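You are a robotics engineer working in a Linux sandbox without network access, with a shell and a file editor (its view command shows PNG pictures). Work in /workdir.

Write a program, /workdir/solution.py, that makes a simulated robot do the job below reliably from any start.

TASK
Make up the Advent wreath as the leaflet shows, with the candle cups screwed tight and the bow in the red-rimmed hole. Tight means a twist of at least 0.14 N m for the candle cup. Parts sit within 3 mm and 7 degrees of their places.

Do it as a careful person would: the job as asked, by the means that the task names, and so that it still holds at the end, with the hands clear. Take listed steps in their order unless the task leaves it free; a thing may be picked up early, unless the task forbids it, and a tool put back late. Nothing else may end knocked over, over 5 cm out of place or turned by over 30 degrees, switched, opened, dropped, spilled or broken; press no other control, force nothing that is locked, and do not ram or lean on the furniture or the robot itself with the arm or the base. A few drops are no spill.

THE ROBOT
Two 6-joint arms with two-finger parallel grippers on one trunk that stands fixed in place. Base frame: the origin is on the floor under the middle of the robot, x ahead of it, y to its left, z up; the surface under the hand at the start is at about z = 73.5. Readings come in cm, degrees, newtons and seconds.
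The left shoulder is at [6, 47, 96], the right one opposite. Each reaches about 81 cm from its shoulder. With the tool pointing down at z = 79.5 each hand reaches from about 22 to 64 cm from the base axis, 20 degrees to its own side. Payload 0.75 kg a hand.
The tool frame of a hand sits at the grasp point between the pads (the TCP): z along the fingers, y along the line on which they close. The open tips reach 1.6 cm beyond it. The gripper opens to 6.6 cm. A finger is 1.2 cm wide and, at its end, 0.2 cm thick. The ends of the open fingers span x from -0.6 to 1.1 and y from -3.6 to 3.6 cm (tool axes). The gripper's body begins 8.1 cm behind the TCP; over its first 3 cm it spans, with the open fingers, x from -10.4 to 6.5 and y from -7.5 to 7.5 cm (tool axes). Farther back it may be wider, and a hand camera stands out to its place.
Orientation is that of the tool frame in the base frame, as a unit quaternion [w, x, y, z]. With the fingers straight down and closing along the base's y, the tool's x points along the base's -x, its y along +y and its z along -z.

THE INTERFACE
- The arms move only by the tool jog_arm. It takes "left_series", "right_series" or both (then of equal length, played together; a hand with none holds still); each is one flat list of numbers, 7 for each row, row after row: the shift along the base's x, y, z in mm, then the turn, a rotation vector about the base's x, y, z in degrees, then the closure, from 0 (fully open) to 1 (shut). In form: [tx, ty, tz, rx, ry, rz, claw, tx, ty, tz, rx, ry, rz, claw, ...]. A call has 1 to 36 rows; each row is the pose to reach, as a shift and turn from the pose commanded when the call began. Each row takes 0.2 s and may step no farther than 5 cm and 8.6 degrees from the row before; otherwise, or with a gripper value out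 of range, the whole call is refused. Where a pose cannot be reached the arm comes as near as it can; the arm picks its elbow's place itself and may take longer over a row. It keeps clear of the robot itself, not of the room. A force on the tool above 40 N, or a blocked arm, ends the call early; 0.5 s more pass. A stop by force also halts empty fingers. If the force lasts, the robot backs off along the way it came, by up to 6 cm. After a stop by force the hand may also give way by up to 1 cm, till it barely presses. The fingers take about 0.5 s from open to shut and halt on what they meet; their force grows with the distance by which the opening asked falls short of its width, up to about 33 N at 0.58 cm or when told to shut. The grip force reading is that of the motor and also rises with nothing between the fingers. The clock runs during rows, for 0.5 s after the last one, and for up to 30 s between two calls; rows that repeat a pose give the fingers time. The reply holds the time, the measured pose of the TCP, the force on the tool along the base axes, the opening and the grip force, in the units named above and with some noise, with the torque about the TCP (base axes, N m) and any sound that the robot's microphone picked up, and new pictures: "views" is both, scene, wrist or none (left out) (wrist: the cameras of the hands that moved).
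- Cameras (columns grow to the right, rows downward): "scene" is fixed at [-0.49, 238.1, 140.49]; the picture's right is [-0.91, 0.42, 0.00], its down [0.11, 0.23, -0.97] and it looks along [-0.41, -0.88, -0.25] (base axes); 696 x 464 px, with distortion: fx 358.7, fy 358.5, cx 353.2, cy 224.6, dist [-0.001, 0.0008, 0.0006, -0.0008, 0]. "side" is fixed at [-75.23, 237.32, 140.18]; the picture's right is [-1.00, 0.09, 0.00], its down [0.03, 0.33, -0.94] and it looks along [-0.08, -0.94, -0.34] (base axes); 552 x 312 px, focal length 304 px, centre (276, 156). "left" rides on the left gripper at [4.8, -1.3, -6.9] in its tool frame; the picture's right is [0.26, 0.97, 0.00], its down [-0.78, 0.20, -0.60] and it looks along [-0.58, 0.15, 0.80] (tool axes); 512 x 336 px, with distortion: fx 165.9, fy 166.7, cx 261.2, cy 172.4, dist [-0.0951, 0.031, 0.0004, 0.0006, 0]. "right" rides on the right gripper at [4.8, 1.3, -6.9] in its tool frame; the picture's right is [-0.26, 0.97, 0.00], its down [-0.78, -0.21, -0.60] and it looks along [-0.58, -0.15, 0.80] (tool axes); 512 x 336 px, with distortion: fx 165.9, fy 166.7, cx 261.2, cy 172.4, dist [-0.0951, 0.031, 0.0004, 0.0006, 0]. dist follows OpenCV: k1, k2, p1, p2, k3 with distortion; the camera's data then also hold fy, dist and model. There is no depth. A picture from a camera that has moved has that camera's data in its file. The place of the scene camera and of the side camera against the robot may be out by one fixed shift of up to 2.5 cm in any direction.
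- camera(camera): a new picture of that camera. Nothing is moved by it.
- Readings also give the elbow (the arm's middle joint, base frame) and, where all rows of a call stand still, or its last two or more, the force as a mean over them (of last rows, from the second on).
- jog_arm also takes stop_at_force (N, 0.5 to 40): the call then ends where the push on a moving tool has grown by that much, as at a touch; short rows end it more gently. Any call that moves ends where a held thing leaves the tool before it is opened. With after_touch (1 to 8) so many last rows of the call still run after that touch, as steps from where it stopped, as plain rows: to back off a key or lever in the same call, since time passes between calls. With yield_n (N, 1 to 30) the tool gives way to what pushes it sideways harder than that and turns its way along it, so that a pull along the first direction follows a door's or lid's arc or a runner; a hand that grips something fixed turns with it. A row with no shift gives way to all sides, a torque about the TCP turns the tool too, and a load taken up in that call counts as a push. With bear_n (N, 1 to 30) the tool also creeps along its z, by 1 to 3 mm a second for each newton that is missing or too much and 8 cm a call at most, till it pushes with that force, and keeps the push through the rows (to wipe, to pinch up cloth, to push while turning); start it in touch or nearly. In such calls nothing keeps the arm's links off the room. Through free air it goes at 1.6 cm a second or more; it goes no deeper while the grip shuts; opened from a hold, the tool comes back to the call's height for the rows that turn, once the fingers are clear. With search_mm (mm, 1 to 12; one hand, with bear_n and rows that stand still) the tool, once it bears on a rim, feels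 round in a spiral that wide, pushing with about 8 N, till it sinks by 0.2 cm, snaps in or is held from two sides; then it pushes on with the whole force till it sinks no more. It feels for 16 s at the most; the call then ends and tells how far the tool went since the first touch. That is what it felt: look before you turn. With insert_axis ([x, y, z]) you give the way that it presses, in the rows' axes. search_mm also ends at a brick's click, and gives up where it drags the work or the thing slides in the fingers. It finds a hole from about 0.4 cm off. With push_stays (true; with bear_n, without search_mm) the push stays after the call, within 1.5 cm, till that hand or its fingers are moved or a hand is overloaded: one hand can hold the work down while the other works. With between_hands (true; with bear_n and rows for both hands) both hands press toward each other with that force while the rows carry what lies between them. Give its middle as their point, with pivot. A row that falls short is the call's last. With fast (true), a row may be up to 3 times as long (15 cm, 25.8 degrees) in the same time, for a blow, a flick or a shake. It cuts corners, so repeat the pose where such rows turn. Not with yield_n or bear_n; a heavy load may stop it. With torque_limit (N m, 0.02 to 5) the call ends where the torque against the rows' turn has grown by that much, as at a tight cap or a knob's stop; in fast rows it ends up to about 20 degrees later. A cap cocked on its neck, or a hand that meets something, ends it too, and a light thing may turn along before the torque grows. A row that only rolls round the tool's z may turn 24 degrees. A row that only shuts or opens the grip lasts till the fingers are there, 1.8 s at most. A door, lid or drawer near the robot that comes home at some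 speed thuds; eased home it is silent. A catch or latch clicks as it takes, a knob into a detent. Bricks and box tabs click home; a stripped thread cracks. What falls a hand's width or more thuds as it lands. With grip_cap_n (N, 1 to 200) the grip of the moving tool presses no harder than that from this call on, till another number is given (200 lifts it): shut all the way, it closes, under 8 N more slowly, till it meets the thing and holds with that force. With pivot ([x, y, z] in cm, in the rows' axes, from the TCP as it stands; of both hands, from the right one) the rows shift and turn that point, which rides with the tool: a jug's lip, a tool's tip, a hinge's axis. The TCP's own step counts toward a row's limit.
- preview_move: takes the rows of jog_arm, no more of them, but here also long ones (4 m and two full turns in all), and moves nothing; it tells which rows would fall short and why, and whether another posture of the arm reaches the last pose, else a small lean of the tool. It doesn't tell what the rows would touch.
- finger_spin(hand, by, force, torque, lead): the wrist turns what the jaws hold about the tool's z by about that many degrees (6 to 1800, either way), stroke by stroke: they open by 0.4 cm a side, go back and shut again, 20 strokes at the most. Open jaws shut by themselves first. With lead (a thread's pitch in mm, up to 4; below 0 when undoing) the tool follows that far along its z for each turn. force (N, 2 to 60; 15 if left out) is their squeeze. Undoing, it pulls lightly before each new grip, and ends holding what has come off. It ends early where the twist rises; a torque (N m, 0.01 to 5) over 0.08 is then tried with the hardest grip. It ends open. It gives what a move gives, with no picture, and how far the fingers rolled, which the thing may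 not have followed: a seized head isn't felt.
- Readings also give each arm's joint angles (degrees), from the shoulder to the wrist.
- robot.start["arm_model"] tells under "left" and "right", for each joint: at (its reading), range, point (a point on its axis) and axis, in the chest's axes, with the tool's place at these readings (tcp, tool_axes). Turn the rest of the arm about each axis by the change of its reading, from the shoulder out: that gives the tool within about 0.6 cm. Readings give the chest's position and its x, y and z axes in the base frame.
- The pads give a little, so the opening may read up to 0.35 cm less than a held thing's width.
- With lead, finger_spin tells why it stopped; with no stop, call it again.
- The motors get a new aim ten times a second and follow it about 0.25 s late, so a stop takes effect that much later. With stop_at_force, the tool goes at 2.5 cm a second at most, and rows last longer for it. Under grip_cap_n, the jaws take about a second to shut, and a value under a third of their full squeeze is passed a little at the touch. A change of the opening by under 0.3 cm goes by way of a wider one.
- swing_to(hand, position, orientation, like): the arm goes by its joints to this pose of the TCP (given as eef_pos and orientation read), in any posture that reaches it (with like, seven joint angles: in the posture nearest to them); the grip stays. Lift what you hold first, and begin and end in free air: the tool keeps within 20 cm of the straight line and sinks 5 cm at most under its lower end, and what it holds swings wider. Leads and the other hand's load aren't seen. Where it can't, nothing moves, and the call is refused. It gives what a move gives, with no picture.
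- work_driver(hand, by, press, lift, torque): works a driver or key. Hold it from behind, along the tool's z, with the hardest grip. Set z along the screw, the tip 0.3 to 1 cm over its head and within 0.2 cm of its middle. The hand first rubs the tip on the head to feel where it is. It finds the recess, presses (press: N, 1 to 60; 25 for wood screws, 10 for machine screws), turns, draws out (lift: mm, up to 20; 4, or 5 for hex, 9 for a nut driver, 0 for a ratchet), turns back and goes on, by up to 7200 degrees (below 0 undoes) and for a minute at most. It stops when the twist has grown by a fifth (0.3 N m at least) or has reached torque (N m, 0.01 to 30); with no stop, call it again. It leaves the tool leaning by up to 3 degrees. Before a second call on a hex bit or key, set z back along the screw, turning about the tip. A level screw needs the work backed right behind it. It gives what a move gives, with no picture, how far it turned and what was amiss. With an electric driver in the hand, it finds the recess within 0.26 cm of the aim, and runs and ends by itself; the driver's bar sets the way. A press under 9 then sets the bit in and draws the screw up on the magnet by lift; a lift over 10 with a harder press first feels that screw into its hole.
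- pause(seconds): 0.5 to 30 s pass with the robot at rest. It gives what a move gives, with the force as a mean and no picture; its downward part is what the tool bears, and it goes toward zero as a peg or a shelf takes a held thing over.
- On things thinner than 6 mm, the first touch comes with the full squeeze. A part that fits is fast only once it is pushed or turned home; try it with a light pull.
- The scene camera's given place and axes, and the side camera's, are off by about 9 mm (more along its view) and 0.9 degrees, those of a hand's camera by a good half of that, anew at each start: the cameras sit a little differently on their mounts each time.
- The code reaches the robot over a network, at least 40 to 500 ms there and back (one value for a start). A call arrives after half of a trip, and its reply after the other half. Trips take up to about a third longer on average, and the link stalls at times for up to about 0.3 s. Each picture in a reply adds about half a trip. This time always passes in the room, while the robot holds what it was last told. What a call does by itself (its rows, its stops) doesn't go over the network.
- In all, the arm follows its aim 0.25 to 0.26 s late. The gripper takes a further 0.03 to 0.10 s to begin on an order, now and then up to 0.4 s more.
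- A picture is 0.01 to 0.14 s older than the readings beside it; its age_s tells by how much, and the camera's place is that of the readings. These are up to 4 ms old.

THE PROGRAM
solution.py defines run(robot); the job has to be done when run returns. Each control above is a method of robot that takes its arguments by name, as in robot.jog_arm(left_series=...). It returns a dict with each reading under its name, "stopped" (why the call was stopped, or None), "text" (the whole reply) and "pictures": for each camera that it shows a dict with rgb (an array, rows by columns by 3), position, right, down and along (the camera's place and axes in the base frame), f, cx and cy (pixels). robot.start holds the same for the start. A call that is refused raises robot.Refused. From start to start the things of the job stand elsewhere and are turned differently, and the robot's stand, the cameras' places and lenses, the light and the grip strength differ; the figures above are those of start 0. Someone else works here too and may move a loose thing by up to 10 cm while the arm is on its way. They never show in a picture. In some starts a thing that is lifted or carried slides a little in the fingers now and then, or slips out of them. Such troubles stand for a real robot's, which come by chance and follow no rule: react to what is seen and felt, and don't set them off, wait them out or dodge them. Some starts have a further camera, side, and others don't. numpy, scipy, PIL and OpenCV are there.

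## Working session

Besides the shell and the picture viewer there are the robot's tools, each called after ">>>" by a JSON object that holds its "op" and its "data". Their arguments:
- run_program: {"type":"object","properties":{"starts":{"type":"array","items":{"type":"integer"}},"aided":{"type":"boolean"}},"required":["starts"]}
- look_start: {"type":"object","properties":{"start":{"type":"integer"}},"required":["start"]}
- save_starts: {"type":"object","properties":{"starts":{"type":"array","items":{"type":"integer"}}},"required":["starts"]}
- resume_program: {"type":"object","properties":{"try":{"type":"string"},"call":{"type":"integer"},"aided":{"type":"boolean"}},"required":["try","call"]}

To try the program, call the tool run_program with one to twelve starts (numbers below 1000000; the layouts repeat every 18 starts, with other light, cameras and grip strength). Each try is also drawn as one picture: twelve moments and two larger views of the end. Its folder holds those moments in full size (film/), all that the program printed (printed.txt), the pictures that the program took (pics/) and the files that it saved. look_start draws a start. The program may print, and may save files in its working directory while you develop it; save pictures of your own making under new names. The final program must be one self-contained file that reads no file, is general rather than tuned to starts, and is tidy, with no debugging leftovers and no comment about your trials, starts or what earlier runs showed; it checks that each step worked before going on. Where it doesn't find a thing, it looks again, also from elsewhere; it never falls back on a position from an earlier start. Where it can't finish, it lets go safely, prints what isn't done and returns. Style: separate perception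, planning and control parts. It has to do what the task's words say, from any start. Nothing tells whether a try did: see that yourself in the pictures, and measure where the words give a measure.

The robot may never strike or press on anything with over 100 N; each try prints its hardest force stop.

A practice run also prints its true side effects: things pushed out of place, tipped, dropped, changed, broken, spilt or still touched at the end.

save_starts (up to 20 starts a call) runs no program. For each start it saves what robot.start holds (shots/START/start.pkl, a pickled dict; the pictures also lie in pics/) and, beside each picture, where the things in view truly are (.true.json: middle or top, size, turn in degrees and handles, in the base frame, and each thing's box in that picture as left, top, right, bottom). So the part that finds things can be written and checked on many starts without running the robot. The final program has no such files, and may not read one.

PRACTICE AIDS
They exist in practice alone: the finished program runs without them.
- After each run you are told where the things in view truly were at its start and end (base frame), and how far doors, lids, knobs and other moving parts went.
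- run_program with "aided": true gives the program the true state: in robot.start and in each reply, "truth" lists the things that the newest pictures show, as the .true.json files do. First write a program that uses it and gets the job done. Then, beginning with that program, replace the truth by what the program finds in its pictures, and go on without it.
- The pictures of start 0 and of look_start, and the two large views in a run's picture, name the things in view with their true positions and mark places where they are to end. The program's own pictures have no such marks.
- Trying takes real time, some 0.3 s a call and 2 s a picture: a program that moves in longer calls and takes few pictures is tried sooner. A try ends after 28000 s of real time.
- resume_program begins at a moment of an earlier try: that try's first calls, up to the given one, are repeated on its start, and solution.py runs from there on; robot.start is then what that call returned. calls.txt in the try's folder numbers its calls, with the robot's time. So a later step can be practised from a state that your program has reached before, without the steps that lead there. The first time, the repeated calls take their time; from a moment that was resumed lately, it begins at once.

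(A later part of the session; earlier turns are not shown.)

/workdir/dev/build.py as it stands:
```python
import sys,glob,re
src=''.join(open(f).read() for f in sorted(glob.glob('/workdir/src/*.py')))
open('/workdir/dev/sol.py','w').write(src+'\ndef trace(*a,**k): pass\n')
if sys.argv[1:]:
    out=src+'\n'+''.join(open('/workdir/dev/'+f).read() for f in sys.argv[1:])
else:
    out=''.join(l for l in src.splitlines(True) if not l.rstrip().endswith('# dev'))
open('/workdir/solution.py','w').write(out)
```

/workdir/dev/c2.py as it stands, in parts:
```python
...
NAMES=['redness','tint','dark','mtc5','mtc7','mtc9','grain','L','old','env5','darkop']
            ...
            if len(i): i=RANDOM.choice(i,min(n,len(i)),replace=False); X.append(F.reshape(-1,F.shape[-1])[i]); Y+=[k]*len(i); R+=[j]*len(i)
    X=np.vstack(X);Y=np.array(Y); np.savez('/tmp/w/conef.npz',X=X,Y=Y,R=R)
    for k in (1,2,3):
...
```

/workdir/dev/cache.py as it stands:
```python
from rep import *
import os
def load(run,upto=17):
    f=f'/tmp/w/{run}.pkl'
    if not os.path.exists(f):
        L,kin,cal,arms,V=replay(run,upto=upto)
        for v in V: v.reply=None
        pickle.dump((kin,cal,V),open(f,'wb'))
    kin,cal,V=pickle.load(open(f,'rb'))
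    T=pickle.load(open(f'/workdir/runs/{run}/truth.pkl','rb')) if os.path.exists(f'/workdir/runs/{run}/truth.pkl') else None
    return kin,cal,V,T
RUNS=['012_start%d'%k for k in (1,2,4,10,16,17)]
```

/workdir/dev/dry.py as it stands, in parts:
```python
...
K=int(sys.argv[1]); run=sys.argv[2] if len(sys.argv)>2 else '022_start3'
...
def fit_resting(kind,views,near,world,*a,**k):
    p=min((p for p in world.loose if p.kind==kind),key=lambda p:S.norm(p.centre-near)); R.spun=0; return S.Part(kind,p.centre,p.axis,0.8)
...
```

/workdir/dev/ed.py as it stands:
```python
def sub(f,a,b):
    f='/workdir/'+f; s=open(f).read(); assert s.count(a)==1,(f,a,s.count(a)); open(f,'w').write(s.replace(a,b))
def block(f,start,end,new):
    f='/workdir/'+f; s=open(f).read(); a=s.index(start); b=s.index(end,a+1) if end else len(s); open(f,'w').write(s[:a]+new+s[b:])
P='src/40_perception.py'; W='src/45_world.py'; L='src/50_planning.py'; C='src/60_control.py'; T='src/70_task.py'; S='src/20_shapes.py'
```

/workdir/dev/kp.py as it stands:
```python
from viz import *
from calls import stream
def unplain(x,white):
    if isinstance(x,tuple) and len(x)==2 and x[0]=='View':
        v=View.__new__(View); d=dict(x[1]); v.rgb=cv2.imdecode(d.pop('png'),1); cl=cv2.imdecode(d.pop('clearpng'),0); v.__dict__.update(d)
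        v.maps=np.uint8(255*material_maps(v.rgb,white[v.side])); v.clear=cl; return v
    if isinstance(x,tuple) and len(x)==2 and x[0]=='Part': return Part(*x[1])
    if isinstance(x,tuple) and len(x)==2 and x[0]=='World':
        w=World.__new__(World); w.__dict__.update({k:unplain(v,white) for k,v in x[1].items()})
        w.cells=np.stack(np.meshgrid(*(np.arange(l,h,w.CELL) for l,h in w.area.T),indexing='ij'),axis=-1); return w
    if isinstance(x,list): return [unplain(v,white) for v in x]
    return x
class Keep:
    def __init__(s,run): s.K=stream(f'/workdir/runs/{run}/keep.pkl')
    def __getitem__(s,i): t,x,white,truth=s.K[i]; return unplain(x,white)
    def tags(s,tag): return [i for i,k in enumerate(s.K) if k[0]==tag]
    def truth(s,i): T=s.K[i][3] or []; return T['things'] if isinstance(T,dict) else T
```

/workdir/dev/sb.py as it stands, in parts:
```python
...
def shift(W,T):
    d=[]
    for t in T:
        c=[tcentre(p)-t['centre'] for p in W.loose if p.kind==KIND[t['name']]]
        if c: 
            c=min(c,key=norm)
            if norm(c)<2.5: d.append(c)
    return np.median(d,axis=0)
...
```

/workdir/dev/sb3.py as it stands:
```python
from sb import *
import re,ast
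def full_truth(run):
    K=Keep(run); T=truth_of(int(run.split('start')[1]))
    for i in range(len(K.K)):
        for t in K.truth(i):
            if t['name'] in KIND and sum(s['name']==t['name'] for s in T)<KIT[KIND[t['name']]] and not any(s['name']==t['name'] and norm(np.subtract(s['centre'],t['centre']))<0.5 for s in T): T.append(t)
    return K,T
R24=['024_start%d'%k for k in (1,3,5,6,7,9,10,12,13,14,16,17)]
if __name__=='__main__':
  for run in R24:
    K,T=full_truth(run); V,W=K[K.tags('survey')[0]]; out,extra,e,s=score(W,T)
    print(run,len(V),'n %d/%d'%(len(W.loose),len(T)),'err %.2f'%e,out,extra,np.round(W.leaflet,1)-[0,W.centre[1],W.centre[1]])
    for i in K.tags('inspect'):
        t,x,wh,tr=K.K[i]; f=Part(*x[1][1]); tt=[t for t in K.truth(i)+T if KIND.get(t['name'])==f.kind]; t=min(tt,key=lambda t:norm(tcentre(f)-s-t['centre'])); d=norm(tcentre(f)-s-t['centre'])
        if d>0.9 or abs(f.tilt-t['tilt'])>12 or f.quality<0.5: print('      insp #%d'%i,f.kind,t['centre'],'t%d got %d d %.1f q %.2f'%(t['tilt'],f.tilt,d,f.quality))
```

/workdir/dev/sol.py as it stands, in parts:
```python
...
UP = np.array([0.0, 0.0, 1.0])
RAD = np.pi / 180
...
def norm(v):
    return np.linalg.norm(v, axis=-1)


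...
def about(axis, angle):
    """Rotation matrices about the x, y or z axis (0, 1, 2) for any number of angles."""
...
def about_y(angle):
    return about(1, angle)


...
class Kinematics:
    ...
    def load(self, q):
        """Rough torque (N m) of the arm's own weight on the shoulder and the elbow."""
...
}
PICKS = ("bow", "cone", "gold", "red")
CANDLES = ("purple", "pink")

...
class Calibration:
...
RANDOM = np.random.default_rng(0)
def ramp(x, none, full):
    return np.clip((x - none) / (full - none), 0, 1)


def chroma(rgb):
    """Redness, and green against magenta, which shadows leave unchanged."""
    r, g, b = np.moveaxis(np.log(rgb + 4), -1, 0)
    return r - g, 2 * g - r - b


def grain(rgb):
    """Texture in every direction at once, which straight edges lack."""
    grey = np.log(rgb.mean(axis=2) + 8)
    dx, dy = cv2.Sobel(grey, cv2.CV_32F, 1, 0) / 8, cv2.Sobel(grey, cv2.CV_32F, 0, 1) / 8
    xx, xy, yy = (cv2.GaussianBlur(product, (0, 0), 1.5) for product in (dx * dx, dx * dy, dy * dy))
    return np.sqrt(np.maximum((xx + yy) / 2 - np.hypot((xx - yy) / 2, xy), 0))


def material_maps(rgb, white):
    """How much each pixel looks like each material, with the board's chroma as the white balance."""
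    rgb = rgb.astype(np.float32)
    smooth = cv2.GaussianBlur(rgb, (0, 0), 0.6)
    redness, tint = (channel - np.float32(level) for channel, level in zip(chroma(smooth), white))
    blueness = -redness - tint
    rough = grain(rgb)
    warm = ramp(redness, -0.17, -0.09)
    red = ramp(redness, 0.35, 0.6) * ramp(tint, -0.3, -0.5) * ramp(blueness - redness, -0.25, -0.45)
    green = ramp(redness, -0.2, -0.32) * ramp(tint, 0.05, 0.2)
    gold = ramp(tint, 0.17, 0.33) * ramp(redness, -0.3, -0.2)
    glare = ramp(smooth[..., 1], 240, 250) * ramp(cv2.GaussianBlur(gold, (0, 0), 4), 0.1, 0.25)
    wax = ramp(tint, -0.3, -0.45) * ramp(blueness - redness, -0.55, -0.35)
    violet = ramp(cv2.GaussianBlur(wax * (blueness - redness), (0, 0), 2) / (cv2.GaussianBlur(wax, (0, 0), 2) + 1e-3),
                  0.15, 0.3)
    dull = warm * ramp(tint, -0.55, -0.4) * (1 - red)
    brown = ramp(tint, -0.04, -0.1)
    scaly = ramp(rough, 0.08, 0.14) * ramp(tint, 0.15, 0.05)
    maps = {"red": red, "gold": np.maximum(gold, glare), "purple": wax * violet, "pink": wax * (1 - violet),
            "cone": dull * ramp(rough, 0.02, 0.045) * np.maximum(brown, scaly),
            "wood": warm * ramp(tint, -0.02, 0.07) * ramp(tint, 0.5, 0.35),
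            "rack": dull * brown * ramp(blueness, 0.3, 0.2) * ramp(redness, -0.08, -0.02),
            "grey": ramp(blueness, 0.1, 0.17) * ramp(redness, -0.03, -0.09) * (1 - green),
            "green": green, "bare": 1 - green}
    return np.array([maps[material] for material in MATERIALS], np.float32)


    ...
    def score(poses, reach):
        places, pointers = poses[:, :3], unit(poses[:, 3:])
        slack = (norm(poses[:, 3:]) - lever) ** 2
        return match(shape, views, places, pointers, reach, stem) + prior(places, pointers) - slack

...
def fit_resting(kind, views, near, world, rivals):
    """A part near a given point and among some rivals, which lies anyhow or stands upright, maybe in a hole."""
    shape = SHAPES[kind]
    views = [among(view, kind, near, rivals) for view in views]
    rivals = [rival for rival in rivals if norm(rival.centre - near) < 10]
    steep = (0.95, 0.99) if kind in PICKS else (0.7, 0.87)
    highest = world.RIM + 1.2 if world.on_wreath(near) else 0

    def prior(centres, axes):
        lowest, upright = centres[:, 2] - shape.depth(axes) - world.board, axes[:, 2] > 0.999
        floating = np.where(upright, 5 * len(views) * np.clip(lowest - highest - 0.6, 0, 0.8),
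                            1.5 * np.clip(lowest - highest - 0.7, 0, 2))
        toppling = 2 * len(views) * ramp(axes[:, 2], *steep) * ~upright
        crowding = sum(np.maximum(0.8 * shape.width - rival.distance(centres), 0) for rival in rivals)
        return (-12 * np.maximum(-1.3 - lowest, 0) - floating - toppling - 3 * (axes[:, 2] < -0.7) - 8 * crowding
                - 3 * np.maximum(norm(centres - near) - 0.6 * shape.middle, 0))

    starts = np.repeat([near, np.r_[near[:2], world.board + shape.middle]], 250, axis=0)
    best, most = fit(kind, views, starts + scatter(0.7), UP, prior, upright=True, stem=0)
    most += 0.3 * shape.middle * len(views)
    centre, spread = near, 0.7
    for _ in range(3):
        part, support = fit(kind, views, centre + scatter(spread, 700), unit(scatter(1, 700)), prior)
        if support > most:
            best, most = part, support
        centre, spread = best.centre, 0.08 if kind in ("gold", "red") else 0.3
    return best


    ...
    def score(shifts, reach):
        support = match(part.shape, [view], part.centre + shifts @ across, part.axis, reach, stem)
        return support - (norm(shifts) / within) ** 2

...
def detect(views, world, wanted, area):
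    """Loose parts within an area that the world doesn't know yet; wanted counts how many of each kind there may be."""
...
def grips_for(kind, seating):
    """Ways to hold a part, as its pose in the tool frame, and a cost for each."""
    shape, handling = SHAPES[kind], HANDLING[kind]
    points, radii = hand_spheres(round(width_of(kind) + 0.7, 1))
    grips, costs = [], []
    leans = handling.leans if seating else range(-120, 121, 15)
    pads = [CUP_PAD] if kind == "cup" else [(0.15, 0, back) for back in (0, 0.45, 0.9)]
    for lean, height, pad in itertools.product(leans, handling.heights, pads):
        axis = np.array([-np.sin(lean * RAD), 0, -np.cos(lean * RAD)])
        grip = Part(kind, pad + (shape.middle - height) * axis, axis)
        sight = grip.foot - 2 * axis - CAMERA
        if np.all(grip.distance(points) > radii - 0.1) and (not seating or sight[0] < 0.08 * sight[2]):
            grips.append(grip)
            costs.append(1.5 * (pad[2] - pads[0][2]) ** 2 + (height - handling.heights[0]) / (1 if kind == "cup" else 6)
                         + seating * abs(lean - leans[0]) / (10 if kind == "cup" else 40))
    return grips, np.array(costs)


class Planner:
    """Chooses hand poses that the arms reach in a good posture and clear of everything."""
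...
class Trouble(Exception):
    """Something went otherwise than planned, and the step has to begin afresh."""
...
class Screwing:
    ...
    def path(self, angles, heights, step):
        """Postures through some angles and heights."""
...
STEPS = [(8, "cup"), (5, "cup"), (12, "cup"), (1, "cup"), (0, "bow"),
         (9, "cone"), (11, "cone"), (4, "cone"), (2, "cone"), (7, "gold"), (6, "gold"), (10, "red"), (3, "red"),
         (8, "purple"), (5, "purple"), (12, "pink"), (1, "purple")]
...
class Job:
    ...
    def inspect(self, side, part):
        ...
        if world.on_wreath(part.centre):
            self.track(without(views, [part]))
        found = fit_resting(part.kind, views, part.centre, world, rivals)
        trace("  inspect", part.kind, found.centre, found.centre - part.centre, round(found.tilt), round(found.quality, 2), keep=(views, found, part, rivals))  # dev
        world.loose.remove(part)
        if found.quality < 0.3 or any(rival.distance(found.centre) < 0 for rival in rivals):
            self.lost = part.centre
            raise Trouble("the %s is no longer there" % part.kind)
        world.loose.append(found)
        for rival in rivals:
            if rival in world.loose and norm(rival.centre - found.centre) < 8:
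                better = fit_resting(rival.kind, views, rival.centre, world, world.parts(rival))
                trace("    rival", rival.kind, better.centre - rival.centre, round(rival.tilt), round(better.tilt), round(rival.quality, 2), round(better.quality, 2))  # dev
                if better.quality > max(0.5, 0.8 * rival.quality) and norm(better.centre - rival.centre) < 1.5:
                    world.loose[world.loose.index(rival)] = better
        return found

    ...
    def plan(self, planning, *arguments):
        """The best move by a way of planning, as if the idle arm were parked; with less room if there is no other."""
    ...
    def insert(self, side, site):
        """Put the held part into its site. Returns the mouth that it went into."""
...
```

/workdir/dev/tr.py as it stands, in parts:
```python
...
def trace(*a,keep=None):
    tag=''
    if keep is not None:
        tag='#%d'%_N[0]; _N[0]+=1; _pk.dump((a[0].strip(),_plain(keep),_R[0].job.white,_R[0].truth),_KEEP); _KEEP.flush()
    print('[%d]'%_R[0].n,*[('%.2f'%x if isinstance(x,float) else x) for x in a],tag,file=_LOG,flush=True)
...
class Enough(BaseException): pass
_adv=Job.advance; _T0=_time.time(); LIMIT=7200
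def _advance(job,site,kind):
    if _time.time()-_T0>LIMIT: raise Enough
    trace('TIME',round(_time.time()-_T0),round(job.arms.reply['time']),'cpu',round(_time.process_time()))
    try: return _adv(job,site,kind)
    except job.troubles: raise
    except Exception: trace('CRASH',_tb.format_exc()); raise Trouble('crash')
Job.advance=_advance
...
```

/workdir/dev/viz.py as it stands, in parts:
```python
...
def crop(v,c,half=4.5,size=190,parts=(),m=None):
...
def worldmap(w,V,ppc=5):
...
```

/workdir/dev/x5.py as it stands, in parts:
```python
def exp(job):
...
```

```bash
cd /workdir/dev; export OMP_NUM_THREADS=2; cat > c3.py <<'E'
from c2 import *
Z=np.load('/tmp/w/conef.npz'); X,Y=Z['X'],Z['Y']; i=RANDOM.permutation(len(Y))[:150000]; X,Y=X[i].astype(float),Y[i]
y=(Y==3)*1.; w=np.where(Y==3,1/(Y==3).sum(),np.where(Y==2,0.6/(Y==2).sum(),0.6/(Y==1).sum()))
def rep(n,p): print('%-30s'%n,'pos %.3f near %.3f far %.3f'%(p[Y==3].mean(),p[Y==2].mean(),p[Y==1].mean()),'low pos %.3f'%(p[Y==3]<0.5).mean(),'sq %.4f'%np.sum(w*(p-y)**2),flush=True)
rep('old',X[:,8])
def mlp(cols,H=8):
    A=X[:,cols]; A=np.clip((A-A.mean(0))/A.std(0),-4,4); n=A.shape[1]
    def f(t,out=False):
        W1=t[:n*H].reshape(n,H); b=t[n*H:n*H+H]; W2=t[n*H+H:-1]; h=np.tanh(A@W1+b); z=h@W2+t[-1]; p=1/(1+np.exp(-z))
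        if out: return p
        d=w*(p-y); dh=d[:,None]*W2*(1-h*h)
        return np.sum(w*(np.logaddexp(0,z)-y*z))+1e-5*t@t,np.r_[(A.T@dh).ravel(),dh.sum(0),h.T@d,d.sum()]+2e-5*t
    r=minimize(f,RANDOM.normal(size=n*H+2*H+1)*0.3,jac=True,method='L-BFGS-B',options=dict(maxiter=200)); rep(' '.join(NAMES[c] for c in cols),f(r.x,True))
for cols in ([0,1,6],[0,1,2],[0,1,2,6],[0,1,2,4],[0,1,2,5],[0,1,2,4,6],[0,1,10,4,6],[0,1,2,3,4,5,6,7,9,10]): mlp(cols)
E
time python3 c3.py
```

```text
old                            pos 0.827 near 0.054 far 0.016 low pos 0.156 sq 0.1475
redness tint grain             pos 0.938 near 0.078 far 0.025 low pos 0.028 sq 0.0614
redness tint dark              pos 0.889 near 0.122 far 0.064 low pos 0.077 sq 0.1122
redness tint dark grain        pos 0.943 near 0.073 far 0.023 low pos 0.026 sq 0.0566
redness tint dark mtc7         pos 0.927 near 0.085 far 0.036 low pos 0.049 sq 0.0720
redness tint dark mtc9         pos 0.928 near 0.086 far 0.034 low pos 0.044 sq 0.0728
redness tint dark mtc7 grain   pos 0.949 near 0.064 far 0.021 low pos 0.030 sq 0.0510
redness tint darkop mtc7 grain pos 0.948 near 0.064 far 0.021 low pos 0.030 sq 0.0509
redness tint dark mtc5 mtc7 mtc9 grain L env5 darkop pos 0.957 near 0.054 far 0.018 low pos 0.026 sq 0.0422
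real	0m59.408s
user	1m55.034s
sys	0m2.835s
```

```bash
cd /workdir/dev; export OMP_NUM_THREADS=2; cat > c4.py <<'E'
from c2 import *
from scipy.optimize import least_squares
Z=np.load('/tmp/w/conef.npz'); X,Y=Z['X'],Z['Y']; i=RANDOM.permutation(len(Y))[:120000]; X,Y=X[i].astype(float),Y[i]
y=(Y==3)*1.; w=np.where(Y==3,1/(Y==3).sum(),np.where(Y==2,0.6/(Y==2).sum(),0.6/(Y==1).sum()))
def rep(n,p): print('%-30s'%n,'pos %.3f near %.3f far %.3f'%(p[Y==3].mean(),p[Y==2].mean(),p[Y==1].mean()),'low pos %.3f'%(p[Y==3]<0.5).mean(),'sq %.4f'%np.sum(w*(p-y)**2),flush=True)
r,t,dark,m5,m7,m9,g,L,old,e5,do=X.T
def model(a,use):
    gate=ramp(r,a[0],a[1])*ramp(r,a[2],a[3])*ramp(t,a[4],a[5])*ramp(t,a[6],a[7])
    z=a[8]*ramp(g,0,a[9])+a[10]*np.minimum(r,0.2)+a[11]*t+a[12]+use[0]*a[13]*ramp(dark,0,0.7)+use[1]*a[14]*ramp(m7,0,0.3)
    return gate*np.clip(z,0,1)
for use in ((0,0),(1,0),(1,1)):
    s=least_squares(lambda a:np.sqrt(w)*(model(a,use)-y),[-0.1,0,0.5,0.35,-0.4,-0.3,0.2,0.1,1.5,0.1,2,-2,-0.9,0.5,0.3],max_nfev=40); rep(str(use),model(s.x,use)); print(s.x.round(3).tolist())
E
time python3 c4.py
```

```text
(0, 0)                         pos 0.957 near 0.077 far 0.023 low pos 0.030 sq 0.0686
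[-0.104, -0.028, 0.568, 0.476, -0.425, -0.191, 0.587, 0.333, 2.335, 0.108, 2.845, -5.875, -1.165, 0.5, 0.3]
(1, 0)                         pos 0.956 near 0.073 far 0.022 low pos 0.031 sq 0.0667
[-0.102, -0.027, 0.567, 0.476, -0.425, -0.191, 11.678, 0.402, 2.239, 0.124, 1.945, -5.698, -1.134, 0.354, 0.3]
(1, 1)                         pos 0.938 near 0.068 far 0.021 low pos 0.030 sq 0.0618
[-0.103, -0.032, 0.57, 0.476, -0.425, -0.192, 2.113, -0.167, 2.075, 0.148, 2.045, -4.814, -1.026, 0.319, 0.744]
real	0m6.235s
user	0m11.890s
sys	0m0.220s
```

```bash
cd /workdir/dev; export OMP_NUM_THREADS=1; cat sb2.py; cat > c5.py <<'E'
import viz,sol,sys
from sb3 import *
import kp,c2
_mm=sol.material_maps
def variant(n):
    def mm(rgb,white):
        M=_mm(rgb,white)
        if n==0: return M
        f=rgb.astype(np.float32); sm=cv2.GaussianBlur(f,(0,0),0.6); r,t=(c-np.float32(w) for c,w in zip(chroma(sm),white)); g=grain(f)
        gate=ramp(r,-0.1,-0.03)*ramp(r,0.57,0.47)*ramp(t,-0.42,-0.2)
        if n==1: z=2.3*ramp(g,0,0.11)+2.8*np.minimum(r,0.2)-5.9*t-1.17
        else:
            L=np.log(f.mean(axis=2)+8); Ls=cv2.GaussianBlur(L,(0,0),0.8); dark=cv2.morphologyEx(Ls,cv2.MORPH_CLOSE,np.ones((35,35),np.uint8))-Ls
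            m7=c2.op(c2.cl(L,7),9)-c2.cl(c2.op(L,7),9)
            z=2.05*ramp(g,0,0.15)+2*np.minimum(r,0.2)-4.8*t-1.03+0.32*ramp(dark,0,0.7)+0.74*ramp(m7,0,0.3)
            if n==3: z=z*ramp(dark,0.1,0.4)
        M[2]=gate*np.clip(z,0,1); return M
    kp.material_maps=mm
if __name__=='__main__':
  res=collections.defaultdict(list)
  for run in R24[int(sys.argv[1])::2]:
    for n in (0,1,2,3):
        variant(n); K,T=full_truth(run); V,W=K[K.tags('survey0')[0]]; s=shift(W,T)
        W.loose=[p for p in W.loose if p.kind!='cone']
        found=detect(V,W,collections.Counter(cone=4),W.area); W.loose+=found
        out,extra,e,s=score(W,T); print(run,n,len(V),[round(p.quality,2) for p in found],[o for o in out if 'cone' in o],extra,flush=True)
E
time (python3 c5.py 0 > /tmp/w/a.txt &  python3 c5.py 1 > /tmp/w/b.txt; wait); cat /tmp/w/a.txt /tmp/w/b.txt | sed 's/np.float64//g; s/[()]//g'
```

```text
from sb import *
import collections,multiprocessing as mp
def remask(v):
    v.clear=np.ones_like(v.clear); return covered(v,finger_hulls(*v.tool,v.gap))
def one(run):
    V,W,T=survey(run); V=[remask(v) for v in V]; t=time.time(); W.loose=[]; W.loose=detect(V,W,collections.Counter(KIT),W.area)
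    out,extra,e,s=score(W,T); return '%s %ds n %d/%d err %.2f %s minq %s'%(run,time.time()-t,len(W.loose),len(T),e,out,sorted((round(float(p.quality),2),p.kind) for p in W.loose)[:2])
if __name__=='__main__':
    with mp.Pool(2) as P:
        for r in P.imap(one,sys.argv[1:] or [r for r in SR if r.startswith('023')]): print(r,flush=True)
024_start1 0 36 [0.57, 0.44] ['MISS cone [54.4, -38.3, 75.6] t51', 'MISS cone [44.0, -38.2, 75.7] t50'] []
024_start1 1 36 [0.65, 0.58, 0.51, 0.44] [] []
024_start1 2 36 [0.66, 0.6, 0.54, 0.47] [] []
024_start1 3 36 [0.67, 0.61, 0.52, 0.43] [] []
024_start5 0 37 [0.42, 0.37] ['MISS cone [55.3, -37.8, 78.0] t2', 'MISS cone [45.6, -42.6, 75.8] t68'] []
024_start5 1 37 [0.5, 0.5, 0.41, 0.34] [] []
024_start5 2 37 [0.51, 0.52, 0.46, 0.38] [] []
024_start5 3 37 [0.52, 0.52, 0.46, 0.37] [] []
024_start7 0 39 [0.61, 0.53, 0.5, 0.45] [] []
024_start7 1 39 [0.78, 0.68, 0.62, 0.61] [] []
024_start7 2 39 [0.79, 0.68, 0.63, 0.62] [] []
024_start7 3 39 [0.8, 0.69, 0.65, 0.63] [] []
024_start10 0 37 [0.57, 0.57, 0.42, 0.39] [] []
024_start10 1 37 [0.64, 0.61, 0.58, 0.56] [] []
024_start10 2 37 [0.65, 0.6, 0.58, 0.58] [] []
024_start10 3 37 [0.66, 0.61, 0.59, 0.58] [] []
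024_start13 0 38 [0.68, 0.7, 0.6, 0.55] [] []
024_start13 1 38 [0.7, 0.73, 0.71, 0.68] [] []
024_start13 2 38 [0.73, 0.76, 0.71, 0.71] [] []
024_start13 3 38 [0.75, 0.78, 0.74, 0.72] [] []
024_start16 0 35 [0.57, 0.45, 0.44, 0.43] [] []
024_start16 1 35 [0.68, 0.55, 0.5, 0.5] [] []
024_start16 2 35 [0.7, 0.56, 0.54, 0.5] [] []
024_start16 3 35 [0.7, 0.58, 0.55, 0.51] [] []
024_start3 0 36 [0.73, 0.65, 0.61, 0.57] [] []
024_start3 1 36 [0.79, 0.77, 0.71, 0.64] [] []
024_start3 2 36 [0.79, 0.77, 0.75, 0.66] [] []
024_start3 3 36 [0.8, 0.78, 0.78, 0.68] [] []
024_start6 0 37 [0.66, 0.63, 0.56, 0.59] [] []
024_start6 1 37 [0.71, 0.73, 0.66, 0.63] [] []
024_start6 2 37 [0.71, 0.75, 0.69, 0.65] [] []
024_start6 3 37 [0.72, 0.76, 0.71, 0.64] [] []
024_start9 0 37 [0.38, 0.34] ['MISS cone [46.7, -16.5, 75.9] t94', 'MISS cone [48.1, -50.2, 75.0] t94'] []
024_start9 1 37 [0.5, 0.43, 0.41, 0.48] [] []
024_start9 2 37 [0.5, 0.43, 0.43, 0.49] [] []
024_start9 3 37 [0.44, 0.49, 0.41, 0.51] [] []
024_start12 0 37 [0.54, 0.58, 0.44, 0.44] [] []
024_start12 1 37 [0.74, 0.69, 0.65, 0.62] [] []
024_start12 2 37 [0.74, 0.71, 0.65, 0.62] [] []
024_start12 3 37 [0.74, 0.71, 0.66, 0.63] [] []
024_start14 0 36 [0.62, 0.57, 0.57, 0.54] [] []
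024_start14 1 36 [0.74, 0.71, 0.71, 0.66] [] []
024_start14 2 36 [0.73, 0.73, 0.7, 0.68] [] []
024_start14 3 36 [0.73, 0.72, 0.71, 0.67] [] []
024_start17 0 38 [0.57, 0.52, 0.5, 0.39] [] []
024_start17 1 38 [0.66, 0.63, 0.61, 0.47] [] []
024_start17 2 38 [0.69, 0.68, 0.63, 0.49] [] []
024_start17 3 38 [0.7, 0.66, 0.64, 0.48] [] []
real	8m6.625s
user	15m13.325s
sys	0m1.451s
```

```bash
cd /workdir/dev; cat > /tmp/w/e.py <<'E'
import sys; sys.path.insert(0,'/workdir/dev')
from ed import *
sub(P,'''    scaly = ramp(rough, 0.08, 0.14) * ramp(tint, 0.15, 0.05)
''','''    scaly = np.clip(2.3 * ramp(grain(rgb), 0, 0.11) + 2.8 * np.minimum(redness, 0.2) - 5.9 * tint - 1.17, 0, 1)
''')
sub(P,'''    rough = grain(rgb)
''','')
sub(P,'''    dull = warm * ramp(tint, -0.55, -0.4) * (1 - red)
    brown = ramp(tint, -0.04, -0.1)
''','''    brown = ramp(tint, -0.55, -0.4) * ramp(tint, -0.04, -0.1) * (1 - red)
''')
sub(P,'''"cone": dull * ramp(rough, 0.02, 0.045) * np.maximum(brown, scaly),''','''"cone": scaly * ramp(redness, -0.1, -0.03) * ramp(redness, 0.57, 0.47) * ramp(tint, -0.42, -0.2),''')
sub(P,'''"rack": dull * brown * ramp''','''"rack": brown * ramp''')
sub(P,'''        toppling = 2 * len(views) * ramp(axes[:, 2], *steep) * ~upright
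''','''        unstable = ramp(axes[:, 2], *steep) + (kind == "cup") * ramp(np.abs(axes[:, 2] - 0.15), 0.35, 0.25)
        toppling = 2 * len(views) * unstable * ~upright
''')
sub(T,'''        world.loose.append(found)
        for rival in rivals:''','''        world.loose.append(found)
        if norm(found.centre - part.centre) > 2:
            raise Trouble("the %s has moved" % part.kind)
        for rival in rivals:''')
E
python3 /tmp/w/e.py; python3 build.py tr.py; export OMP_NUM_THREADS=1; cat > t5.py <<'E'
from sb3 import *
for a in sys.argv[1:]:
    run,i=a.split(':'); K=Keep(run); V,f,p,riv=K[int(i)]; _,W=K[K.tags('survey')[0]]
    print(a,[(round(g.tilt),round(float(g.quality),2)) for g in [fit_resting(p.kind,V,p.centre,W,riv) for _ in range(3)]])
E
python3 t5.py 024_start1:5 024_start13:8 024_start16:2 024_start16:8 024_start10:8 024_start3:8; grep -n -B3 -A1 "no move" ../runs/024_start12/dev.log | cut -c1-200; cat x5.py dry.py
```

```text
024_start1:5 [(0, 0.7), (0, 0.7), (102, 0.59)]
024_start13:8 [(0, 0.61), (0, 0.6), (0, 0.61)]
024_start16:2 [(0, 0.75), (0, 0.75), (0, 0.75)]
024_start16:8 [(45, 0.79), (45, 0.78), (45, 0.79)]
024_start10:8 [(53, 0.58), (52, 0.59), (52, 0.59)]
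024_start3:8 [(50, 0.69), (50, 0.68), (50, 0.68)]
143-[101]     travel right 2 [ 9. 60. 52. 46. 83. 46.] [-0.  -0.2  0.3 -0.3 -0.3 -0. ] 
144-[101]   inspect red [ 57.51 -15.11  75.77] [0.04 0.1  0.03] 71 0.66 #24
145-[101]     true ([56.6, -14.1, 75.6], 19.0, 70) 
146:[101]   TROUBLE no move 
147-[102] STEP 3 red 
def exp(job):
    job.survey(job.calibrate()); w=job.world; arms=job.arms; trace('TIME',round(_time.time()-_T0),round(arms.reply['time']),'cpu',round(_time.process_time()))
    todo=[(p.kind,p.centre) for p in w.loose]; sites={k:[s for s,x in STEPS if x==k] for k in KIT}; order=[k for _,k in STEPS]
    for kind,c in sorted(todo,key=lambda t:order.index(t[0])):
        try:
            if job.troubles_in_a_row: job.recover()
            part=min((p for p in w.loose if p.kind==kind),key=lambda p:norm(p.centre-c)); site=sites[kind].pop(0); trace('STEP',site,kind)
            move=job.plan(job.planner.next_move,site,[part]); side=move.side if move else 'left' if c[1]>0 else 'right'
            part=job.inspect(side,part); trace('    true',true_of(kind,part.centre))
            move=job.plan(job.planner.next_move,site,[part])
            if move is None: raise Trouble('no move')
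            side=move.side; place,axes=move.pose; trace("  move", side, round(move.cost, 1), job.planner.leeway, move.grip.axis, move.goal and move.goal.centre)
            job.park(other(side)); arms.claw[side]=1-opening(kind)/OPEN; job.reach(side,place+STAND_OFF*way_out(axes),axes,picture=True)
            view=among(job.seen(arms.views())[side],kind,part.centre,w.parts(part)); shift,fits=offset_of(part,view,0.7)
            trace("  pregrasp", shift, round(fits, 2), keep=([view], part.moved(shift, np.eye(3))))
        except job.troubles as t: trace('  TROUBLE',t); job.troubles_in_a_row+=1
        except Exception: trace('CRASH',_tb.format_exc())
    trace('final',keep=([],copy.deepcopy(w)))
"""smoke test of solution.py (dev build) on a perfect kinematic robot with stubbed perception: python3 dry.py START [kept run]"""
import sys,os,pickle,importlib.util,numpy as np
K=int(sys.argv[1]); run=sys.argv[2] if len(sys.argv)>2 else '022_start3'
d=f'/tmp/w/dry_start{K}'; os.makedirs(d,exist_ok=True)
import kp; kept=kp.Keep(run); V0,W0=kept[kept.tags('survey')[0]]
os.chdir(d); spec=importlib.util.spec_from_file_location('S','/workdir/solution.py'); S=importlib.util.module_from_spec(spec); spec.loader.exec_module(S)
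ST=pickle.load(open('/workdir/shots/0/start.pkl','rb'))
class Robot:
    class Refused(Exception): pass
    def __init__(s):
        s.start=ST; ST['time']=0; s.kin={k:S.Kinematics(ST,k) for k in S.SIDES}; s.q={k:np.array(ST[k+'_joint angles'])[S.Kinematics.MOVING] for k in S.SIDES}; s.gap=dict.fromkeys(S.SIDES,6.6); s.t=0; s.spun=0
    def jog_arm(s,views=None,**kw):
        r={'time':s.t,'stopped':None,'text':'','pictures':{}}
        for k in S.SIDES:
            ser=kw.get(k+'_series')
            if ser:
                rows=np.reshape(ser,(-1,7)); assert len(rows)<=36; p,a=s.kin[k].forward(s.q[k]); prev=np.zeros(7); s.t+=0.2*len(rows)+0.5
                for row in rows:
                    assert S.norm(row[:3]-prev[:3])<=50 and S.norm(S.turn_vector(S.turn(row[3:6])@S.turn(prev[3:6]).T))<=8.6,(row,prev); prev=row
                    q=s.kin[k].inverse(p+row[:3]/10,S.turn(row[3:6])@a,s.q[k]); s.q[k]=s.q[k] if q is None else q
                s.gap[k]=max(6.6*(1-row[6]),s.width*(row[6]==1))
                if 'torque_limit' in kw:
                    s.spun+=abs(row[5])
                if views: r['pictures'][k]=ST['pictures'][k]
                if 'search_mm' in kw: s.q[k]=s.kin[k].inverse(p-0.2*S.UP,a,s.q[k])
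            p,a=s.kin[k].forward(s.q[k]); r[k+'_eef_pos']=list(p); r[k+'_joint angles']=list(np.insert(s.q[k],2,0)); r[k+'_finger_gap']=s.gap[k]; r[k+'_grasp_force']=20
            r[k+'_wrist_force']=[0,0,3.]; r[k+'_wrist_torque']=[0,0,0.13+min(max(s.spun-1080,0)*0.01,0.35)]
        return r
    width=0
R=Robot()
S.Arms.SAG=np.zeros(2); S.Arms.DEAD_BAND=np.zeros(6); S.Arms.LOADED_BAND=0; S.Calibration.joint_error=lambda s,side,q:0*q
def survey(job,views):
    w=S.World.__new__(S.World); w.__dict__.update(W0.__dict__); w.loose=[S.Part(p.kind,p.centre,p.axis,p.quality) for p in W0.loose]
    job.world=w; job.planner=S.Planner(job.arms,w); job.white=kept.K[0][2]
    V=job.arms.views(); job.open_views={k:S.prepared(V[k],job.white[k]) for k in V}; [job.arms.follow(k,[job.homes[k]]) for k in S.SIDES]
S.Job.survey=survey; S.Job.calibrate=lambda job:[]
def fit_resting(kind,views,near,world,*a,**k):
    p=min((p for p in world.loose if p.kind==kind),key=lambda p:S.norm(p.centre-near)); R.spun=0; return S.Part(kind,p.centre,p.axis,0.8)
S.fit_resting=fit_resting; S.offset_of=lambda *a,**k:(np.zeros(3),0.9); S.fit_held=lambda e,*a,**k:e; S.fit_wreath=lambda *a,**k:(np.zeros(3),0.0)
S.fit_seated=lambda seat,*a,**k:seat; S.detect=lambda *a,**k:[]
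_g=S.Job.grasp
def grasp(job,move):
    if move: R.width=S.width_of(move.part.kind)
    return _g(job,move)
S.Job.grasp=grasp
if os.path.exists('/workdir/dev/dry_more.py'): exec(open('/workdir/dev/dry_more.py').read())
S.run(R); print('sim time',round(R.t)); print(d+'/dev.log')
```

```bash
cd /workdir/dev; cat > /tmp/w/e.py <<'E'
import sys; sys.path.insert(0,'/workdir/dev')
from ed import *
sub(P,'''    most += 0.3 * shape.middle * len(views)''','''    most += (1.5 if kind == "cup" else 0.3 * shape.middle) * len(views)''')
E
python3 /tmp/w/e.py; python3 build.py tr.py; export OMP_NUM_THREADS=1; cat > pl.py <<'E'
"""planner feasibility on kept final worlds"""
from sb3 import *
import pickle
ST=pickle.load(open('/workdir/shots/0/start.pkl','rb'))
class R: start=ST; Refused=KeyError
def job_of(W):
    job=Job(R); job.world=W; job.planner=Planner(job.arms,W); return job
def go(run):
    K=Keep(run); W=K[K.tags('final')[0]][1]; job=job_of(W); out=[]; t0=time.time()
    for site,kind in STEPS:
        parts=[p for p in W.loose if p.kind==kind]
        if not parts: continue
        m=job.plan(job.planner.next_move,site,parts)
        if m is None: out.append('NONE %s %s'%(kind,[(p.centre.round(1).tolist(),round(p.tilt)) for p in parts])); W.loose.remove(parts[0])
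        else:
            W.loose.remove(m.part); s='%s%s%.0f'%(kind[:2],m.side[0].upper(),m.cost)+('' if job.planner.leeway<0.2 else '(lw%.1f %s)'%(job.planner.leeway,m.part.centre.round().tolist()))
            if m.goal is not None: s+='*'
            out.append(s)
        W.seated.setdefault(site,[]).append(kind)
    print(run[4:],'%ds'%(time.time()-t0),' '.join(out),flush=True)
if __name__=='__main__':
    for run in R24[int(sys.argv[1])::2]: go(run)
E
time (python3 pl.py 0 & python3 pl.py 1; wait)
```

```text
start1 3s cuL4* cuL1 cuL1 cuL2 boL1 coR3 coR4 coR8* goR4 goR8* reR3 reR6* puL1 puL1 piL1 puL1
start3 4s cuL4* cuL1 cuL2 cuL2 boR2 coR5 coR4 coR6* coR9* goR6 goR9* reR3 reR6* puL1 puL1 piL1 puL1
start5 2s cuL3* cuL1 cuL2 cuL2 boR2 coR10* coR10* goR2 goR7 reR2 reR2 puL1 puL1 piL1 puL1
start7 7s cuL4* cuL1 cuL2 cuL0 boR2 coR3 coR4 coR8* coR14(lw1.0 [51.0, -23.0, 76.0])* goR1 goR2 reR9* reR15(lw1.0 [57.0, -20.0, 76.0]) puL1 puL1 piL1 puL1
start6 8s cuL4* cuL1 cuL2 cuL1 boR3 coR4 coR8* coR9* coR14(lw0.5 [42.0, -31.0, 76.0])* goR10(lw0.5 [47.0, -15.0, 76.0])* goR14(lw0.5 [69.0, -25.0, 76.0])* reR3 reR10(lw0.5 [57.0, -26.0, 76.0]) puL1 puL1 piL1 puL1
start9 4s cuL3* cuL1 cuL2 cuL7(lw0.5 [59.0, 32.0, 77.0]) boR2 coR8 coR10* coR15(lw0.5 [45.0, -51.0, 76.0])* goR2 goR5 reR3 reR7 puL1 puL1 piL1 puL1
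start10 4s cuL4* cuL1 cuL2 cuL1 boR2 coR2 coR5 coR9* coR13(lw0.5 [42.0, -33.0, 76.0])* goR1 goR7* reR2 reR14(lw0.5 [43.0, -37.0, 76.0])* puL1 puL1 piL1 puL1
start13 4s cuL4* cuL1 cuL2 cuL5* boR6* coR3 coR3 coR7* coR7* goR2 goR10* reR4 reR8(lw0.5 [58.0, -25.0, 76.0]) puL1 puL1 piL1 puL1
start12 8s cuL4* cuL0 cuL0 cuL0 boR3 coR7 coR8* coR10* coR11(lw0.5 [31.0, -18.0, 76.0])* goR4 goR17(lw1.0 [34.0, -9.0, 76.0])* reR12(lw0.5 [54.0, -37.0, 76.0])* NONE red [([57.5, -15.1, 75.8], 71)] puL1 puL1 piL1 puL1
start16 4s cuL3* cuL5* cuL4* cuL6* boR5* coR2 coR3 coR7* coR9* goR2 goR5 reR2 reR4 puL4* puL1 piL1 puL1
start14 5s cuL4* cuL0 cuL2 cuL1 boR3 coR7* coR7* coR8* coR13(lw0.5 [40.0, -16.0, 76.0])* goR3 goR15(lw0.5 [57.0, -26.0, 76.0])* reR2 reR5 puL1 puL1 piL1 puL1
start17 4s cuL3* cuL1 cuL2 cuL1 boR2 coR2 coR9* coR7* coR11* goR4 goR10* reR9* reR9* puL1 puL1 piL1 puL1
real	0m36.306s
user	1m1.711s
sys	0m0.396s
```

```bash
cd /workdir/dev; cat > v7.py <<'E'
from sb3 import *
K=Keep('024_start12'); V,W=K[K.tags('survey')[0]]; W=K[K.tags('final')[0]][1]
a=worldmap(W,V,9); print(W.leaflet,W.centre,a.shape)
ims=[]
for i in (24,)+tuple(K.tags('inspect')[9:11]):
    V,f,p,riv=K[i]; print(i,f.kind,f.centre,f.axis); ims+=[crop(v,f.centre,8,192,[f]) for v in V]
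b=np.hstack(ims); a=cv2.resize(a,(b.shape[1],a.shape[0]*b.shape[1]//a.shape[1]))
cv2.imwrite('/workdir/view/s.png',np.vstack([a,b]))
E
python3 v7.py
```

```text
[np.float64(58.5), np.float64(-15.133400468693495), np.float64(26.116599531306505)] [41.48  5.12 77.48] (549, 1152, 3)
24 red [ 57.51 -15.11  75.77] [ 0.33 -0.89  0.32]
20 gold [33.99 -9.45 75.93] [-0.88  0.34  0.32]
22 gold [23.46 -8.6  76.08] [ 0.28 -0.87  0.4 ]
```

View /workdir/view/s.png

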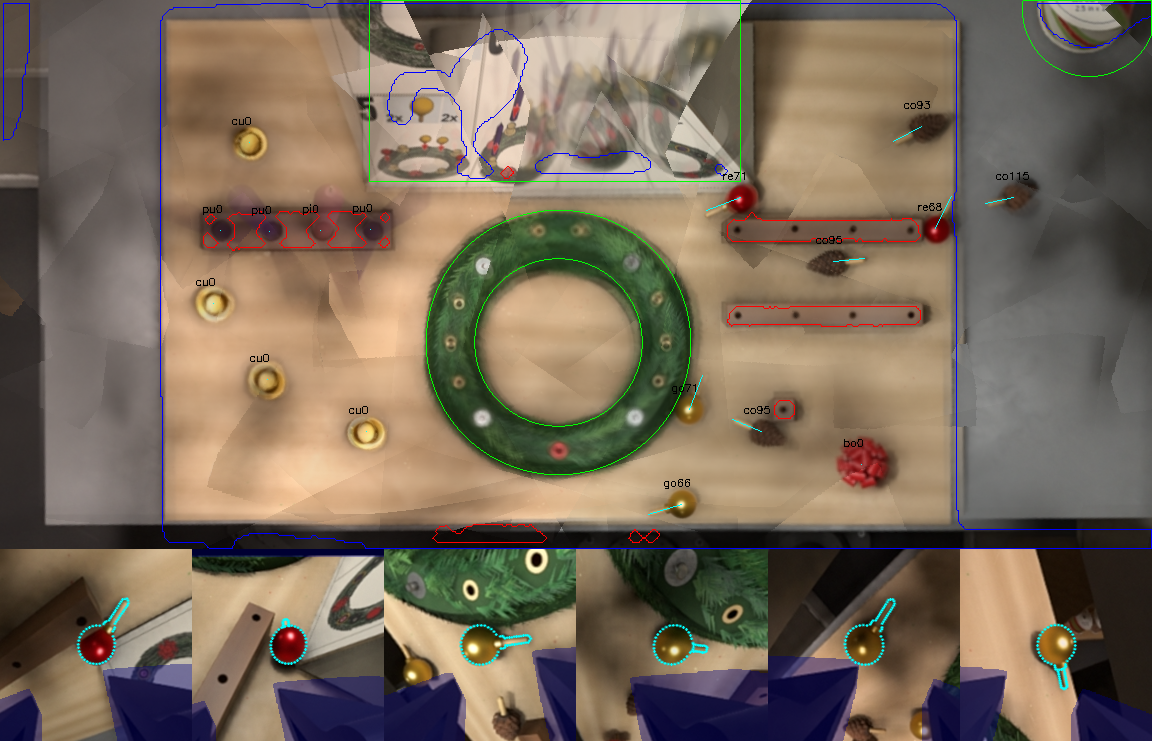

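```bash
cd /workdir/dev; cat > /tmp/w/e.py <<'E'
import sys; sys.path.insert(0,'/workdir/dev')
from ed import *
sub(L,'''    for lean, height, pad in itertools.product(leans, handling.heights, pads):
        axis = np.array([-np.sin(lean * RAD), 0, -np.cos(lean * RAD)])
''','''    skews = (0,) if seating else (0, 25, -25, 45, -45) if kind in BAUBLES else (0, 15, -15) if kind in PICKS else (0,)
    for lean, aside, height, pad in itertools.product(leans, skews, handling.heights, pads):
        axis = about_y(lean) @ about(0, aside) @ -UP
''')
sub(L,'''                         + seating * abs(lean - leans[0]) / (10 if kind == "cup" else 40))''','''                         + seating * abs(lean - leans[0]) / (10 if kind == "cup" else 40)
                         + abs(aside) / (40 if kind in BAUBLES else 8))''')
sub(S,'''PICKS = ("bow", "cone", "gold", "red")
''','''BAUBLES = ("gold", "red")
PICKS = ("bow", "cone") + BAUBLES
''')
sub(P,'''0.08 if kind in ("gold", "red") else 0.3''','''0.08 if kind in BAUBLES else 0.3''')
E
python3 /tmp/w/e.py; python3 build.py tr.py; export OMP_NUM_THREADS=1; time (python3 pl.py 0 & python3 pl.py 1; wait)
```

```text
start1 2s cuL4* cuL1 cuL1 cuL2 boL1 coR3 coR4 coR8* goR4 goR8* reR3 reR6* puL1 puL1 piL1 puL1
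start3 3s cuL4* cuL1 cuL2 cuL2 boR2 coR5 coR4 coR6* coR9* goR6 goR9* reR3 reR6* puL1 puL1 piL1 puL1
start5 1s cuL3* cuL1 cuL2 cuL2 boR2 coR10* coR10* goR2 goR7 reR2 reR2 puL1 puL1 piL1 puL1
start7 4s cuL4* cuL1 cuL2 cuL0 boR2 coR3 coR4 coR8* coR17(lw0.5 [51.0, -23.0, 76.0])* goR1 goR2 reR7* reR12* puL1 puL1 piL1 puL1
start6 5s cuL4* cuL1 cuL2 cuL1 boR3 coR4 coR8* coR9* coR14(lw0.5 [42.0, -31.0, 76.0])* goR9* goR11* reR3 reR10* puL1 puL1 piL1 puL1
start10 4s cuL4* cuL1 cuL2 cuL1 boR2 coR2 coR5 coR9* coR13(lw0.5 [42.0, -33.0, 76.0])* goR1 goR7* reR2 reR15* puL1 puL1 piL1 puL1
start9 3s cuL3* cuL1 cuL2 cuL7(lw0.5 [59.0, 32.0, 77.0]) boR2 coR8 coR10* coR14(lw0.5 [45.0, -51.0, 76.0])* goR2 goR5 reR3 reR7 puL1 puL1 piL1 puL1
start13 4s cuL4* cuL1 cuL2 cuL5* boR6* coR3 coR3 coR7* coR7* goR2 goR10* reR4 reR10* puL1 puL1 piL1 puL1
start12 4s cuL4* cuL0 cuL0 cuL0 boR3 coR7 coR8* coR10* coR12* goR4 goL12* reR8* reR10* puL1 puL1 piL1 puL1
start16 4s cuL3* cuL5* cuL4* cuL6* boR5* coR2 coR3 coR7* coR9* goR2 goR5 reR2 reR4 puL4* puL1 piL1 puL1
start14 4s cuL4* cuL0 cuL2 cuL1 boR3 coR7* coR7* coR8* coR13* goR3 goR11* reR2 reR5 puL1 puL1 piL1 puL1
start17 4s cuL3* cuL1 cuL2 cuL1 boR2 coR2 coR9* coR7* coR11* goR4 goR10* reR8* reR8* puL1 puL1 piL1 puL1
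real	0m27.828s
user	0m48.816s
sys	0m0.435s
```

```bash
cd /workdir/dev; python3 - <<'E'
import sys; sys.path.insert(0,'/workdir/dev')
from ed import *
sub('dev/tr.py','''LIMIT=7200''','''LIMIT=5400; _BAD=[0]''')
sub('dev/tr.py','''    if _time.time()-_T0>LIMIT: raise Enough
''','''    if _time.time()-_T0>LIMIT or _BAD[0]>=18: raise Enough
''')
sub('dev/tr.py','''    except job.troubles: raise
    except Exception: trace('CRASH',_tb.format_exc()); raise''','''    except job.troubles: _BAD[0]+=1; raise
    except Exception: _BAD[0]+=6; trace('CRASH',_tb.format_exc()); raise''')
E
python3 build.py tr.py; export OMP_NUM_THREADS=1; time timeout 500 python3 dry.py 12 024_start12; grep -c . /tmp/w/dry_start12/dev.log; grep -E "TROUBLE|CRASH|END" /tmp/w/dry_start12/dev.log | head
```

```text
The wreath is made up.
sim time 1846
/tmp/w/dry_start12/dev.log
716
[816] END calls 816 pics 150 wall 27 cpu 28 
real	0m27.648s
user	0m26.664s
sys	0m0.991s
```

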